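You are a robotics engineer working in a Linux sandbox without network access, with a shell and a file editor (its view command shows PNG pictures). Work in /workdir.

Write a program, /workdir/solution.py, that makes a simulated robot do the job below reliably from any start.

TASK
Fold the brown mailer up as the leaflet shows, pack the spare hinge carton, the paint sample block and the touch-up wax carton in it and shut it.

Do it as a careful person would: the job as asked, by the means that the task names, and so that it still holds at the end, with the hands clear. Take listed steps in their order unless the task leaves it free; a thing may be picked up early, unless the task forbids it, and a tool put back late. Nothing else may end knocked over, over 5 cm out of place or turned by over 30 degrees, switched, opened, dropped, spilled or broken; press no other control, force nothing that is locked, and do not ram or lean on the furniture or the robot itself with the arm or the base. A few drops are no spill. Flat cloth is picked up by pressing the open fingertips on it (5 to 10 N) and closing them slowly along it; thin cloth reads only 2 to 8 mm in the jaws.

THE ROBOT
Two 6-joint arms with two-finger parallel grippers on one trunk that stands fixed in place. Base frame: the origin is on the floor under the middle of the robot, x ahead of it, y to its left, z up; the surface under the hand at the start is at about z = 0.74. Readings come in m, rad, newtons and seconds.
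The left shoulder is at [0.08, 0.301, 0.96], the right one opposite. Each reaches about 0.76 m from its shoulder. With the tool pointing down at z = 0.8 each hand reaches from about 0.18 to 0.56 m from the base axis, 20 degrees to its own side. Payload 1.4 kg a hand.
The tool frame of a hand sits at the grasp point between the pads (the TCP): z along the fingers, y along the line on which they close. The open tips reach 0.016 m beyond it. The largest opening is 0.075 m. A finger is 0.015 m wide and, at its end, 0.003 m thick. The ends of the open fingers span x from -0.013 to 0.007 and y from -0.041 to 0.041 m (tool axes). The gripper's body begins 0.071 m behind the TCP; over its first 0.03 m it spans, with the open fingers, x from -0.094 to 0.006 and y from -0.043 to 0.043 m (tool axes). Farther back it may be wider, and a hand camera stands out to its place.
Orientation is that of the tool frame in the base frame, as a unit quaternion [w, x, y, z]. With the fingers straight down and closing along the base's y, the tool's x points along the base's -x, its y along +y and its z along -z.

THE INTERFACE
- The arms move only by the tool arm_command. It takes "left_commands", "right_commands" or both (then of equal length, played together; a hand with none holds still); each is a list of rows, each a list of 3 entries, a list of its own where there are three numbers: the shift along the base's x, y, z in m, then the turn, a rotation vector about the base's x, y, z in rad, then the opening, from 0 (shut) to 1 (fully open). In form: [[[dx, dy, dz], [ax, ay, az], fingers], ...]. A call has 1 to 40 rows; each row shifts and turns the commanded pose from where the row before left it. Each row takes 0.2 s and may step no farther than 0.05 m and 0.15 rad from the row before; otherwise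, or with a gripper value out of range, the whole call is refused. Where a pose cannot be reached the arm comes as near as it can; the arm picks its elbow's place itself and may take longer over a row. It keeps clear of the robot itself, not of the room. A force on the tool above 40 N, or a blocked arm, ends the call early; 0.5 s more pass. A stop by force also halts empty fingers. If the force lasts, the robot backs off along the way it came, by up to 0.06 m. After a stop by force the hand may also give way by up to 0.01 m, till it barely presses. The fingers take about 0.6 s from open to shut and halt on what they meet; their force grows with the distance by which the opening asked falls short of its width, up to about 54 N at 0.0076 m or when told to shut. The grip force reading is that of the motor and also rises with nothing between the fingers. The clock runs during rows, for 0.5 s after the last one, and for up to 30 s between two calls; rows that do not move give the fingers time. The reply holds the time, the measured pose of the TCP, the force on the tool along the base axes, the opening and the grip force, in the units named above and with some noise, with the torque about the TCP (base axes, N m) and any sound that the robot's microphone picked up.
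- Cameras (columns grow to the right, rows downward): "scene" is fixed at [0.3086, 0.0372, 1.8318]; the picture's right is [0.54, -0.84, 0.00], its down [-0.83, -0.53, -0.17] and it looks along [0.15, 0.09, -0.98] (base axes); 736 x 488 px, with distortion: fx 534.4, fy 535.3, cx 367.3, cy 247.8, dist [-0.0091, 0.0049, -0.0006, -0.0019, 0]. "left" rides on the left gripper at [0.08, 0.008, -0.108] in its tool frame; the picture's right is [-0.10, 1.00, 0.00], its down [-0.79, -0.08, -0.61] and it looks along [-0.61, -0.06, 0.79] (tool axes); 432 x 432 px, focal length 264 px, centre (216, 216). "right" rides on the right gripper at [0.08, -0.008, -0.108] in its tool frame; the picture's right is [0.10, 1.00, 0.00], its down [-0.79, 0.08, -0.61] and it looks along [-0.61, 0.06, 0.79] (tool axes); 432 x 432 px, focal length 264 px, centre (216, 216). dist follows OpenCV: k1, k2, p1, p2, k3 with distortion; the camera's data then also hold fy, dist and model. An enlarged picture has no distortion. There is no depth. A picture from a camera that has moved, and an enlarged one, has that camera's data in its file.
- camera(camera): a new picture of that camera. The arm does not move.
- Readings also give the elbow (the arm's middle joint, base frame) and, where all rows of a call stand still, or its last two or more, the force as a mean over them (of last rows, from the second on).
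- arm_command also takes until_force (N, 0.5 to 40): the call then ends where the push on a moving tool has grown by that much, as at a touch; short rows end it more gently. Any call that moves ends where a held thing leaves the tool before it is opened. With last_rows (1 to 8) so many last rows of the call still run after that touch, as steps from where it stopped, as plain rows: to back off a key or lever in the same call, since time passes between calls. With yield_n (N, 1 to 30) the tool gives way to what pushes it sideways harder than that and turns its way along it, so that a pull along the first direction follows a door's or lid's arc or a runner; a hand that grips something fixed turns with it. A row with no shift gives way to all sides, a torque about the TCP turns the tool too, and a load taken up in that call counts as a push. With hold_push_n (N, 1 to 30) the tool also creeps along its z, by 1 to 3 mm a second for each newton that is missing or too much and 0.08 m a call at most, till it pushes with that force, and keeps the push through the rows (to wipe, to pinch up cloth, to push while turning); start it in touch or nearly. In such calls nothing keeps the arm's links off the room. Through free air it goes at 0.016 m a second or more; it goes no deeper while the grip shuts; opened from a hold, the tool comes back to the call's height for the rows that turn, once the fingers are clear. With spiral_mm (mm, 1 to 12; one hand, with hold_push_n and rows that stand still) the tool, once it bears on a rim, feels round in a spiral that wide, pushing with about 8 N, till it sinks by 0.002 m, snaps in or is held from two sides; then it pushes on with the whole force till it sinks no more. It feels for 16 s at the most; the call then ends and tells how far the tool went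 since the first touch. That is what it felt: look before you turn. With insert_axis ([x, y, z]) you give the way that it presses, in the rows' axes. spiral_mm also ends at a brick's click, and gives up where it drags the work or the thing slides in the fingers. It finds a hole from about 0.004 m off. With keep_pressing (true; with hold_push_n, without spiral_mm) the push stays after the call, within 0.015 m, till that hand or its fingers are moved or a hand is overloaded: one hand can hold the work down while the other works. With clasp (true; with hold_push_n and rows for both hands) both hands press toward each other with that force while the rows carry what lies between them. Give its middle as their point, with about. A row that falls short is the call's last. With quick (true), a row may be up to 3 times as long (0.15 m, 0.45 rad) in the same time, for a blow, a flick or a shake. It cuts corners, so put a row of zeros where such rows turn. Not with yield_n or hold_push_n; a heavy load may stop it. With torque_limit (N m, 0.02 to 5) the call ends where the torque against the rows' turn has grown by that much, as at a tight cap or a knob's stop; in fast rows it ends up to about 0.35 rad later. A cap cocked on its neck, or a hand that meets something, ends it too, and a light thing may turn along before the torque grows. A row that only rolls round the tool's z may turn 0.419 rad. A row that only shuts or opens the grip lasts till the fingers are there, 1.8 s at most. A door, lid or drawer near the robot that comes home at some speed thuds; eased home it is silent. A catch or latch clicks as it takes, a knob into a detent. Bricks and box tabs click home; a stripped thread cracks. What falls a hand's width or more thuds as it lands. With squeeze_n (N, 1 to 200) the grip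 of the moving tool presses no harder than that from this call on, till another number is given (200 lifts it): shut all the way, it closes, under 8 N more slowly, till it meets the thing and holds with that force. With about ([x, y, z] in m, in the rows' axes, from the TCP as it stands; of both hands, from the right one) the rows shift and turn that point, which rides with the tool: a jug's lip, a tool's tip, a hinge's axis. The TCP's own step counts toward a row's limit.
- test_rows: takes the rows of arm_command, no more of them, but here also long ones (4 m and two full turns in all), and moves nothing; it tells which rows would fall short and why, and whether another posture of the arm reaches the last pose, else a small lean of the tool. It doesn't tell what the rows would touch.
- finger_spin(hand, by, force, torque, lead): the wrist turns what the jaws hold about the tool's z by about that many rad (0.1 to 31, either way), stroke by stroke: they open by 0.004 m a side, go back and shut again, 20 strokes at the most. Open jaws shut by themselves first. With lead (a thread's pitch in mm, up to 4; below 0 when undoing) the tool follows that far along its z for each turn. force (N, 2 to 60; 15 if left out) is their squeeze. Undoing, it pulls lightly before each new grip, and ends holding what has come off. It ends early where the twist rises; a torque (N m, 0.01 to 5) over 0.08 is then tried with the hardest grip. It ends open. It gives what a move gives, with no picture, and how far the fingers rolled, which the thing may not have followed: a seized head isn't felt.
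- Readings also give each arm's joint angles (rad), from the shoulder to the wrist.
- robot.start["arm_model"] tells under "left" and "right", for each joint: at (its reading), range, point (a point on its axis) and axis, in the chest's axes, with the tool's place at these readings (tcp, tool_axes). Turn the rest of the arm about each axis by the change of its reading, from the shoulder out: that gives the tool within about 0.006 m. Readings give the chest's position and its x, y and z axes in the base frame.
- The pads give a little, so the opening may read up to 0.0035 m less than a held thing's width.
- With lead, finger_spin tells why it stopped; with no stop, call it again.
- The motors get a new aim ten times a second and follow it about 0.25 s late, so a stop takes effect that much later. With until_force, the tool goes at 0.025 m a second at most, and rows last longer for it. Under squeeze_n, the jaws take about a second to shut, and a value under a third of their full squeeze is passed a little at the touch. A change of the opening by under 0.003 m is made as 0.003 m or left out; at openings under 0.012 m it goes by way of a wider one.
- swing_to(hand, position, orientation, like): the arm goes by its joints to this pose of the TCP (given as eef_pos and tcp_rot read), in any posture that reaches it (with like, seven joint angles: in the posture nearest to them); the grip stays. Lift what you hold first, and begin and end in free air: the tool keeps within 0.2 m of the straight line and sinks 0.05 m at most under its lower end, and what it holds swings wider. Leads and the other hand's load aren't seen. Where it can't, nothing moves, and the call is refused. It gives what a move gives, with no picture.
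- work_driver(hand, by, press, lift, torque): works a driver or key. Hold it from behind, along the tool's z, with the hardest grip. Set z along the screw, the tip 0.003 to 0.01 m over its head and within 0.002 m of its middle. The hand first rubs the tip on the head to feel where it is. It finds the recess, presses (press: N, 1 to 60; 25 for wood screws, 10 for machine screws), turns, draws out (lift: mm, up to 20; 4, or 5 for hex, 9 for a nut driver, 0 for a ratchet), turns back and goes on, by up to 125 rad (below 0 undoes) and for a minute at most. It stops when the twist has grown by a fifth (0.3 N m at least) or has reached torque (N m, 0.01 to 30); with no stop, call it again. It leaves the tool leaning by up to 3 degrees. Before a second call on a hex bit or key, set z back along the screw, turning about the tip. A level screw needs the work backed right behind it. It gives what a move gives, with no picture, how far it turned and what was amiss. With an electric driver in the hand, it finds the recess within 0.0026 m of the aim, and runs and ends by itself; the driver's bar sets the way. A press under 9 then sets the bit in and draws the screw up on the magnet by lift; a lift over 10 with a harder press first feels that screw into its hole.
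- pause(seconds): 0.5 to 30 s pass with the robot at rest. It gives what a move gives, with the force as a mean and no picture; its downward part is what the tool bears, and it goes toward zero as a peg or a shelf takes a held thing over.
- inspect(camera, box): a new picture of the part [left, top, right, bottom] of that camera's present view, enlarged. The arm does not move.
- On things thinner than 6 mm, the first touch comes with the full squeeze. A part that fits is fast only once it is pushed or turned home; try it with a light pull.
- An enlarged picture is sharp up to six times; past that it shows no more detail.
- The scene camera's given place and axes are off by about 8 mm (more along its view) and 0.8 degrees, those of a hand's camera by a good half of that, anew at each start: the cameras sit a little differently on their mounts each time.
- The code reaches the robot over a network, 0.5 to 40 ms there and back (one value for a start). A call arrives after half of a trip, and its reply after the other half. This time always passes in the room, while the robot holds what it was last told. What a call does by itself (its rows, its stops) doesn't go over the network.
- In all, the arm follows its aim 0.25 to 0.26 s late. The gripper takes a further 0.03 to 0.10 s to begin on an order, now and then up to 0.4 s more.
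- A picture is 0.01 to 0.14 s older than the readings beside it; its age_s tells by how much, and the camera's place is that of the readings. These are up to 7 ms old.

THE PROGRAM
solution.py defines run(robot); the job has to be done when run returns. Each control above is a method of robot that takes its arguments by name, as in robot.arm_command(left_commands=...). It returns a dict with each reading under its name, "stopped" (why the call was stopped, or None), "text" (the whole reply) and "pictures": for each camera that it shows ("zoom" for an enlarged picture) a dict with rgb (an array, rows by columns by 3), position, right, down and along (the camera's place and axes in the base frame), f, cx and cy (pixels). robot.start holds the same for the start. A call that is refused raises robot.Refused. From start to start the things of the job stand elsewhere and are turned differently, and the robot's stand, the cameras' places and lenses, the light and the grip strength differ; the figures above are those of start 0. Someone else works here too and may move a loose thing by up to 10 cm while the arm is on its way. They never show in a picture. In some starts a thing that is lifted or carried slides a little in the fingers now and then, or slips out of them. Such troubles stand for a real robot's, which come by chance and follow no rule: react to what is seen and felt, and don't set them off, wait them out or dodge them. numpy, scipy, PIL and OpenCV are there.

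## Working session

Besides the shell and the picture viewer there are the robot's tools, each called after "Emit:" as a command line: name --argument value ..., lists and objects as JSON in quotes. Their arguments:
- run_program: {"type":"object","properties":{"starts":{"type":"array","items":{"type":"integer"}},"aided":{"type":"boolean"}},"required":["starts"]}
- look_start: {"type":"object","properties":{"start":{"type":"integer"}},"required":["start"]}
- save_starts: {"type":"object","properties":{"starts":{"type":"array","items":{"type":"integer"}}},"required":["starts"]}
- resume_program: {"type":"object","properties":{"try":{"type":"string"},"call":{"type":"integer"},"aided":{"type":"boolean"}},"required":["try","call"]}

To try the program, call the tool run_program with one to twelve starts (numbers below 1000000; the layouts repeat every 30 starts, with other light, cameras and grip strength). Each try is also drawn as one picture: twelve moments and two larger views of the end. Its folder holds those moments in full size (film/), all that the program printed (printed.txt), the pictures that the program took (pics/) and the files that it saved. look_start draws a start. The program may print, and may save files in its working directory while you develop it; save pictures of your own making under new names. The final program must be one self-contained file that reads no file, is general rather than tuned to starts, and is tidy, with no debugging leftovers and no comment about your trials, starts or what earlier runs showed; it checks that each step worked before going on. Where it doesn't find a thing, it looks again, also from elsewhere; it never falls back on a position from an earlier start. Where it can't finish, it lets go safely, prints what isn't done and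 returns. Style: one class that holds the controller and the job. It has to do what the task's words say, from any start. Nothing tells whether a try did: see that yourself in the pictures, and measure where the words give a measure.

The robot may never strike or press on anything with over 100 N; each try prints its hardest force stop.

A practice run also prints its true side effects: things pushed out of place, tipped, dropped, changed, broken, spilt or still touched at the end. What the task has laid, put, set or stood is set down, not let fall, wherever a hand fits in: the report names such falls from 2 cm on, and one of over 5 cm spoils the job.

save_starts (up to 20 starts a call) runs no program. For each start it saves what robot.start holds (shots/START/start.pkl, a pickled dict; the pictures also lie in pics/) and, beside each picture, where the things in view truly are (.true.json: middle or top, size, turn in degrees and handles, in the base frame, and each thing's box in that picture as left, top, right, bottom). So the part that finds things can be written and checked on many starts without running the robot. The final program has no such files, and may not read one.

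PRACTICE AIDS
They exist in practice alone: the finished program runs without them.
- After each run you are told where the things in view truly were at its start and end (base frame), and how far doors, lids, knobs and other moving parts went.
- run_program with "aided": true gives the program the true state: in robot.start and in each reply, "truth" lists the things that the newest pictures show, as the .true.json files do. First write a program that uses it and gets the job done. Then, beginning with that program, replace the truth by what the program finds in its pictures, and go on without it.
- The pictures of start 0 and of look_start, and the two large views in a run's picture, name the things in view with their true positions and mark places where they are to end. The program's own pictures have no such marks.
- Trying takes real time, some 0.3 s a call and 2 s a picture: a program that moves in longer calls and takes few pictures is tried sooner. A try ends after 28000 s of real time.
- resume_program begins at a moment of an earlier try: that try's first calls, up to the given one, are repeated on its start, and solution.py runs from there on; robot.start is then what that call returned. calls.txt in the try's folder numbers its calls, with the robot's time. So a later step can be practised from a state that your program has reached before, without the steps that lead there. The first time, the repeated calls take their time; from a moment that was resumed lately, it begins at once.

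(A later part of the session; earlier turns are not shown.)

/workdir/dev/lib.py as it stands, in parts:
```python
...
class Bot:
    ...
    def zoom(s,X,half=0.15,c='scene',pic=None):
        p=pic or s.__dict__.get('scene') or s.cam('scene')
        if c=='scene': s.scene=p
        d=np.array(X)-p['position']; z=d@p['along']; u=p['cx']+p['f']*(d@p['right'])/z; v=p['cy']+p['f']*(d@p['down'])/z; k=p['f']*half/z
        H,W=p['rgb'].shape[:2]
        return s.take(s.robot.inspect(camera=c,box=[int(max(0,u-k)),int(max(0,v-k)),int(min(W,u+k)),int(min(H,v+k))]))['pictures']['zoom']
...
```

View /tmp/a.png

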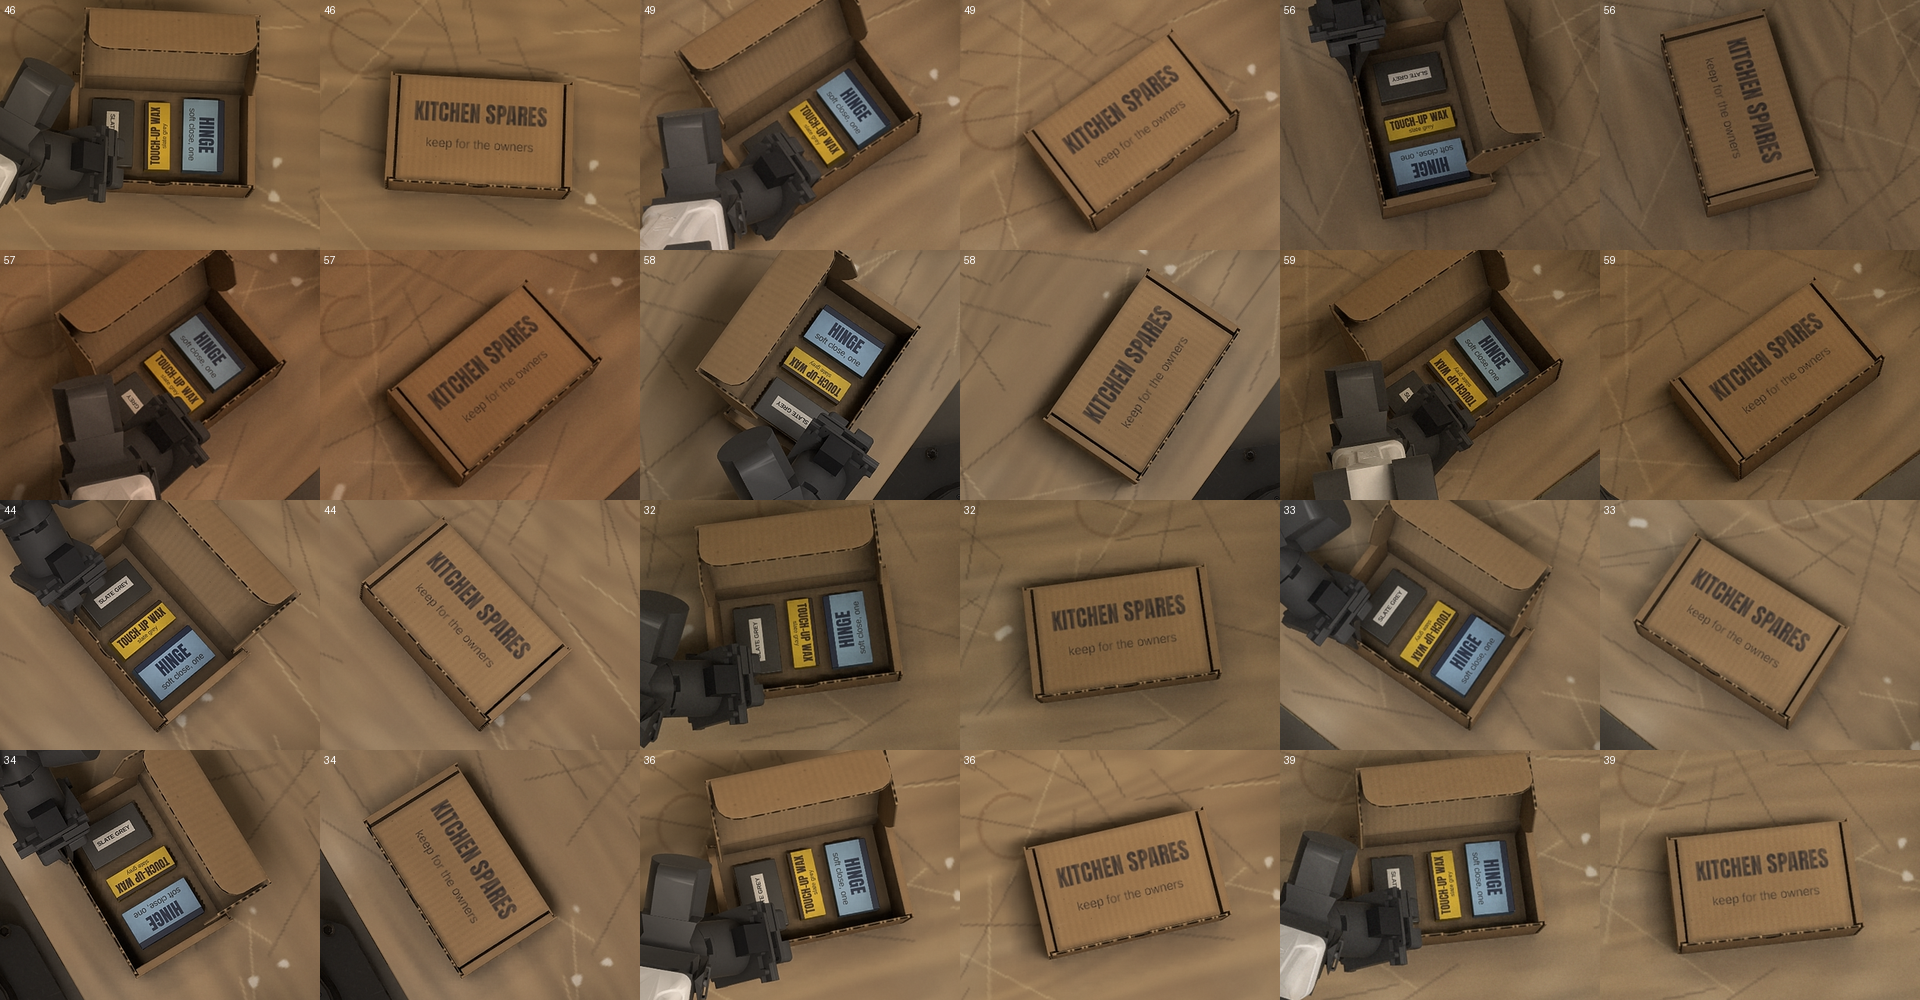

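```bash
cd /workdir; python3 - <<'EOF'
import glob
from PIL import Image
z=sorted(glob.glob('runs/129_start49/pics/*zoom.png'),key=lambda f:int(f.split('/')[-1].split('_')[0]))
out=Image.new('RGB',(736*2,486))
out.paste(Image.open(z[-9]),(0,0)); out.paste(Image.open('runs/129_start49/film/'+sorted(__import__('os').listdir('runs/129_start49/film'))[-1]).resize((736,486)),(736,0)); out.save('/tmp/a.png')
EOF
head -5 runs/129_start33/calls.txt; grep -v -E "s (arm_command|camera|inspect|pause|swing_to)$" runs/129_start33/calls.txt runs/129_start39/calls.txt | head; cat src/find.py src/calib.py
```

```text
1 0.8 s swing_to
2 1.6 s swing_to
3 2.3 s arm_command
4 3.1 s arm_command
5 7.0 s arm_command
    # ---- Finding things ----

    def view(self, camera, target=None, radius=None):
        """A new picture, enlarged round target if that is given, with the camera's place corrected."""
        if target is None:
            picture = self.robot.camera(camera=camera)['pictures'][camera]
        else:
            whole = self.view(camera) if camera in HANDS else self.scene
            eye, axes = (whole.eye, whole.axes) if camera in HANDS else self.true_eye(camera, 0, 0, whole.eye, whole.axes, self.errors)[:2]
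            local, size = (target - eye) @ axes, whole.shade.shape[::-1]
            half = np.minimum(whole.f * radius / local[2], np.array(size) / 2)
            middle = np.clip(whole.f * local[:2] / local[2] + whole.centre, half, size - half)
            box = [int(x) for x in (*(middle - half), *(middle + half))]
            picture = self.robot.inspect(camera=camera, box=box)['pictures']['zoom']
        view = self.prepare(picture)
        read = (self.joint_readings(camera), self.joints(camera) - self.arms[camera].offset) if camera in HANDS else (0, 0)
        view.given = camera, *read, view.eye, view.axes
        view.eye, view.axes = self.true_eye(*view.given, self.errors)[:2]
        return view

    @staticmethod
    def plan(view, image, centre, size, step, yaw=0):
        """The image on the level plane through centre, size cells wide: columns run along yaw, rows square to it."""
        a, b = step * heading(yaw), step * heading(yaw + 90)
        lens = np.array([[view.f, 0, view.centre[0] - 0.5], [0, view.f, view.centre[1] - 0.5], [0, 0, 1]])
        H = lens @ view.axes.T @ np.stack([a, b, centre - size // 2 * (a + b) - view.eye], 1)
        ahead = H[2, 0] * np.arange(size) + H[2, 1] * np.arange(size)[:, None] + H[2, 2] > 0
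        flat = cv2.warpPerspective(image.astype(np.float32), H, (size, size), flags=cv2.INTER_LINEAR | cv2.WARP_INVERSE_MAP)
        flat[~ahead] = 0
        return flat

    def survey(self):
        """Finds the table's near edge and the foot of what stands behind the work."""
        view, step, size = self.view('scene'), 0.005, 320
        bare = self.plan(view, view.wood, np.array([0.5, 0, TABLE]), size, step) > 0.5
        labels = cv2.connectedComponents(cv2.morphologyEx(bare.astype(np.uint8), cv2.MORPH_OPEN, np.ones((5, 5))))[1]
        taken = (labels != np.argmax(np.bincount(labels[labels > 0]))).astype(np.uint8)
        taken = cv2.morphologyEx(taken, cv2.MORPH_OPEN, np.ones((25, 25))) > 0
        y = (np.arange(size) - size // 2) * step
        x = y + 0.5
        near = np.median(x[np.argmax(~taken[np.abs(y) < 0.45], axis=1)])
        behind = taken[np.abs(y) < 0.3] & (x > near + 0.35) | (x > 1)
        self.table = SimpleNamespace(near=near, far=x[np.argmax(behind, axis=1)].min())

    def blank_candidates(self, view, centre, span, yaws):
        """The likeliest places (x, y, yaw) of the flat blank within span of centre, by its dark lines."""
        step, half = 0.002, 156
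        stencils = np.zeros((2, 2 * half + 1, 2 * half + 1), np.float32)
        for (a, b), kind in zip(np.round(self.ends[..., :2] / step).astype(int) + half, self.kind):
            run = np.abs(b - a)
            if run.min() <= 1:
                cv2.line(stencils[int(run[1] > run[0])], a.tolist(), b.tolist(), 4 if kind == SLOT else 1)
        reach, found = round(span / step), []
        wood = cv2.erode(cv2.morphologyEx(view.wood.astype(np.uint8), cv2.MORPH_CLOSE, np.ones((7, 7))), np.ones((5, 5)))
        for yaw in yaws:
            shade, mask = (self.plan(view, im, centre, 2 * (half + reach) + 1, step, yaw) for im in (view.shade, wood))
            score = 0
            for across, stencil in enumerate(stencils):
                level = gaussian_filter1d(shade, 4, axis=1 - across)
                valley = np.clip((gaussian_filter1d(level, 2.5, axis=across) - level) / 0.01, 0, 2.5)
                valley = gaussian_filter1d(valley, 1.2, axis=across)
                valley = (valley - gaussian_filter1d(valley, 6, axis=across)) * mask
                score = score + cv2.matchTemplate(valley.astype(np.float32), stencil, cv2.TM_CCORR)
            _, best, _, (i, j) = cv2.minMaxLoc(score)
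            found.append((best, *(centre + step * ((i - reach) * heading(yaw) + (j - reach) * heading(yaw + 90)))[:2], yaw))
        return [f[1:] for f in sorted(found, reverse=True)[:4]]

    def seek_blank(self, view, centre, span, yaws, eye_spread):
        """The best fit among the candidates."""
        fits = [self.fit([view], np.r_[x, y, 0, yaw, np.zeros(len(NAMES) + 1)], np.zeros((len(NAMES) + 5, 6)), [eye_spread])
                for x, y, yaw in self.blank_candidates(view, centre, span, yaws)]
        return max(fits, key=lambda f: f.score)

    def spot_goods(self, view, name, around, span, floor=0.0):
        """The middle of the underside and the yaw of a thing that shows whole within span of around, or None."""
        length, width, height = GOODS[name]
        step, size = 0.001, 2 * round(span / 0.001) + 121
        bottom, top = (np.array([*around[:2], TABLE + floor + z]) for z in (0, height))
        if name == PAINT:
            shade = self.plan(view, view.shade, top, size, step)
            ground = cv2.morphologyEx(shade, cv2.MORPH_OPEN, np.ones((23, 23)))
            mask = (shade - ground > 0.55) & (ground > 1) & (self.plan(view, view.tint, top, size, step) > 0.15)
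            length, width = LABEL
        else:
            colour = cv2.morphologyEx(self.coloured(view, name), cv2.MORPH_OPEN, np.ones((2, 2)), anchor=(0, 0))
            upper, lower = (cv2.morphologyEx(self.plan(view, colour, p, size, step), cv2.MORPH_CLOSE, np.ones((17, 17)))
                            for p in (top, bottom))
            mask = np.minimum(upper, lower) > 0.5
        found = []
        for blob in cv2.findContours(cv2.morphologyEx(mask.astype(np.uint8), cv2.MORPH_CLOSE, np.ones((5, 5))),
                                     cv2.RETR_EXTERNAL, cv2.CHAIN_APPROX_SIMPLE)[0]:
            middle, (a, b), yaw = cv2.minAreaRect(blob)
            a, b, yaw = (a, b, yaw) if a > b else (b, a, yaw + 90)
            misfit = max(abs((a + 1) * step - length), abs((b + 1) * step - width))
            place = bottom + step * np.r_[np.array(middle) - size // 2, 0]
            if misfit > 0.008 or cv2.contourArea(cv2.convexHull(blob)) < 0.78 * a * b:
                continue
            if name == PAINT:
                around_label = self.plan(view, view.tint, place + height * Z, 141, step, yaw)
                if (around_label[50:91, 35:106] < 0.1).mean() > 0.35 or (around_label < 0.15).mean() < 0.35:
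                    continue
            found.append((misfit, place, yaw))
        return min(found, key=lambda f: f[0])[1:] if found else None

    @staticmethod
    def coloured(view, name):
        """Where a picture has the colour of that thing: blue, yellow or grey."""
        return {HINGE: view.tint > 0.52, WAX: view.tint < -0.27, PAINT: (view.tint > 0.2) & (view.tint < 0.52)}[name].astype(np.uint8)
    # ---- Calibrating arms and cameras on the flat blank ----

    def true_eye(self, camera, read, bent, eye, axes, errors):
        """Where a camera truly is, and how that changes with the errors.

        These are 6 of its joints and 6 of its mount for each camera, then 3 of the stand and 3 of the blank's place."""
        k = 12 * CAMERAS.index(camera)
        eye, axes = eye + axes @ errors[k + 6:k + 9], axes @ spin(errors[k + 9:k + 12])
        J = np.zeros((6, len(errors)))
        if camera in HANDS:
            p0, R0 = self.forward(camera, read, np.zeros(3))[:2]
            p, R, points, joints = self.forward(camera, bent + errors[k:k + 6], errors[-6:-3])
            eye, axes = p + R @ R0.T @ (eye - p0), R @ R0.T @ axes
            J[:, k:k + 6] = np.r_[np.cross(joints, eye - points).T, joints.T]
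            J[:, -6:-3] = np.array([[*np.cross(a, eye - 0.92 * Z), *a] for a in (X, Y)] + [[*Z, 0, 0, 0]]).T
        J[:3, k + 6:k + 9] = J[3:, k + 9:k + 12] = axes
        return eye, axes, J

    def eye_on_blank(self, given, errors, box):
        """The same, as seen from the blank."""
        eye, axes, J = self.true_eye(*given, errors)
        J[:2, -3:-1] = -np.eye(2)
        J[:, -1] = -np.r_[np.cross(Z, eye - box[:3]), Z]
        return eye, axes, J

    def solve_errors(self, shots):
        """The errors and the blank's place that agree best with all shots. Returns their covariance."""
        spread = np.array(([0.03] * 6 + [0.004] * 3 + [0.008] * 3) * 2 + [0.01] * 9 + [0.015] * 3 + [0.008, 0.025, 0.004, 1, 1, 1])
        for _ in range(5):
            H, g, R = np.diag(spread ** -2.0), -self.errors / spread ** 2, turn(Z, self.box[3])
            for given, seen_eye, seen_axes, weight in shots:
                eye, axes, J = self.eye_on_blank(given, self.errors, self.box)
                miss = np.r_[self.box[:3] + R @ seen_eye - eye, rotvec(R @ seen_axes @ axes.T)]
                weight = weight / (1 + miss @ weight @ miss / 25)
                H, g = H + J.T @ weight @ J, g + J.T @ weight @ miss
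            step = np.linalg.solve(H, g)
            self.errors[:-3] += step[:-3]
            self.box[[0, 1, 3]] += step[-3:] * [1, 1, math.degrees(1)]
        return np.linalg.inv(H)

    def shoot_blank(self, view, covariance, seek):
        """Where a picture was taken from, in the blank's frame, and how sure that is; None if it shows too little."""
        J = self.eye_on_blank(view.given, self.errors, self.box)[2]
        spread = np.linalg.cholesky(1.5 * J @ covariance @ J.T + np.diag([0.003] * 3 + [0.01] * 3) ** 2)
        fit = self.fit([view], self.box, np.zeros((len(self.box), 6)), [spread])
        if seek:
            sought = self.seek_blank(view, self.place(0, 0, CARD), 0.07, self.box[3] + np.arange(-12, 13, 1.5), spread)
            fit = max(fit, sought, key=lambda f: f.score)
        if fit.score < 45:
            return None
        inverse, R = np.linalg.inv(spread), turn(Z, fit.box[3])
        weight = inverse.T @ (fit.stiffness - np.eye(6)) @ inverse
        weight = np.linalg.solve(np.eye(6) + weight @ np.diag([0.0005] * 3 + [0.002] * 3) ** 2, weight)
        return view.given, R.T @ (fit.views[0].eye - fit.box[:3]), R.T @ fit.views[0].axes, weight

    def viewpoints(self, h, count):
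        """Varied postures from which the hand's camera sees the blank, the highest first."""
        rng, found = np.random.default_rng(0), []
        for _ in range(1500):
            R = lean(heading(rng.uniform(0, 360)), rng.uniform(0, 60), heading(rng.uniform(0, 360)))
            sight = R @ unit([-0.33, 0, 1])
            p = self.place(*rng.uniform(-0.07, 0.07, 2) + [0, 0.04], 0) - rng.uniform(0.22, 0.36) * sight - R @ EYE
            if sight[2] < -0.55 and self.free_air(p, R, 0.06) and (p - 0.25 * R[:, 2]) @ outward(h) > -0.05 and len(found) < 6 * count:
                q = self.posture(h, p, R, 0.15)
                found += [] if q is None else [(p[2] - sight[2] / 5, q)]
        rest = [q for _, q in sorted(found, key=lambda f: f[0])]
        chosen = rest[-1:]
        while rest and len(chosen) < count:
            chosen.append(max(rest, key=lambda q: min(np.linalg.norm(q - c) for c in chosen)))
        for i in range(1, len(chosen)):
            chosen[i:] = sorted(chosen[i:], key=lambda q: np.abs(q - chosen[i - 1]).max())
        return chosen

    def find_blank(self):
        """Looks for the flat blank anywhere on the table; returns the scene camera's shot of it."""
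        for x, y, span in ((0.45, 0, 0.28), (0.45, 0.15, 0.17), (0.45, -0.15, 0.17)):
            centre = np.array([x, y, TABLE + CARD])
            view = self.view('scene', centre, span + 0.15)
            spread = np.diag([0.004, 0.004, 0.015, 0.002, 0.002, 0.015])
            spread[:, 3:5] += 0.015 * np.array([np.r_[np.cross(a, view.eye - centre), a] for a in (X, Y)]).T
            fit = self.seek_blank(view, centre, span, np.arange(0, 360, 2.0), spread)
            if fit.score > 25:
                self.box = fit.box
                shot = self.shoot_blank(self.view('scene', self.place(0, 0.07, 0), 0.28), np.eye(len(self.errors)) * 1e-4, True)
                if shot:
                    return shot
        raise RuntimeError('the flat mailer is not found')

    def calibrate(self):
        """Finds the errors of both arms and all cameras. The blank has to lie still for it, which is checked."""
        shots = [self.find_blank()]
        covariance = self.solve_errors(shots)
        for h in HANDS:
            taken = 0
            for q in self.viewpoints(h, 16):
                path = self.joint_path(h, q, 0)
                if taken and not all(self.free_air(w.p, w.R, 0.04) for w in path):
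                    self.swing(h, [0.4, 0.25 * outward(h)[1], TABLE + 0.19], lean(X, 0, -X))
                    path = self.joint_path(h, q, 0)
                try:
                    self.move({h: path}, 0.04, 0.14, wait=3)
                except RuntimeError:
                    self.anchor(h)
                    continue
                shot = self.shoot_blank(self.view(h), covariance, taken < 2)
                if shot:
                    taken += 1
                    shots.append(shot)
                    covariance = self.solve_errors(shots)
            self.rest(h)
            if taken < 8:
                raise RuntimeError(f'the {h} camera saw too little of the mailer')
        shot = self.shoot_blank(self.view('scene', self.place(0, 0.07, 0), 0.28), covariance, False)
        if shot is None or np.linalg.norm(shot[1] - shots[0][1]) > 0.02:
            raise RuntimeError('the mailer has moved')
        self.stand = self.errors[-6:-3].copy()
        for k, h in enumerate(HANDS):
            self.arms[h].offset = self.errors[12 * k:12 * k + 6].copy()
            self.anchor(h)
        self.calibrated = True
```

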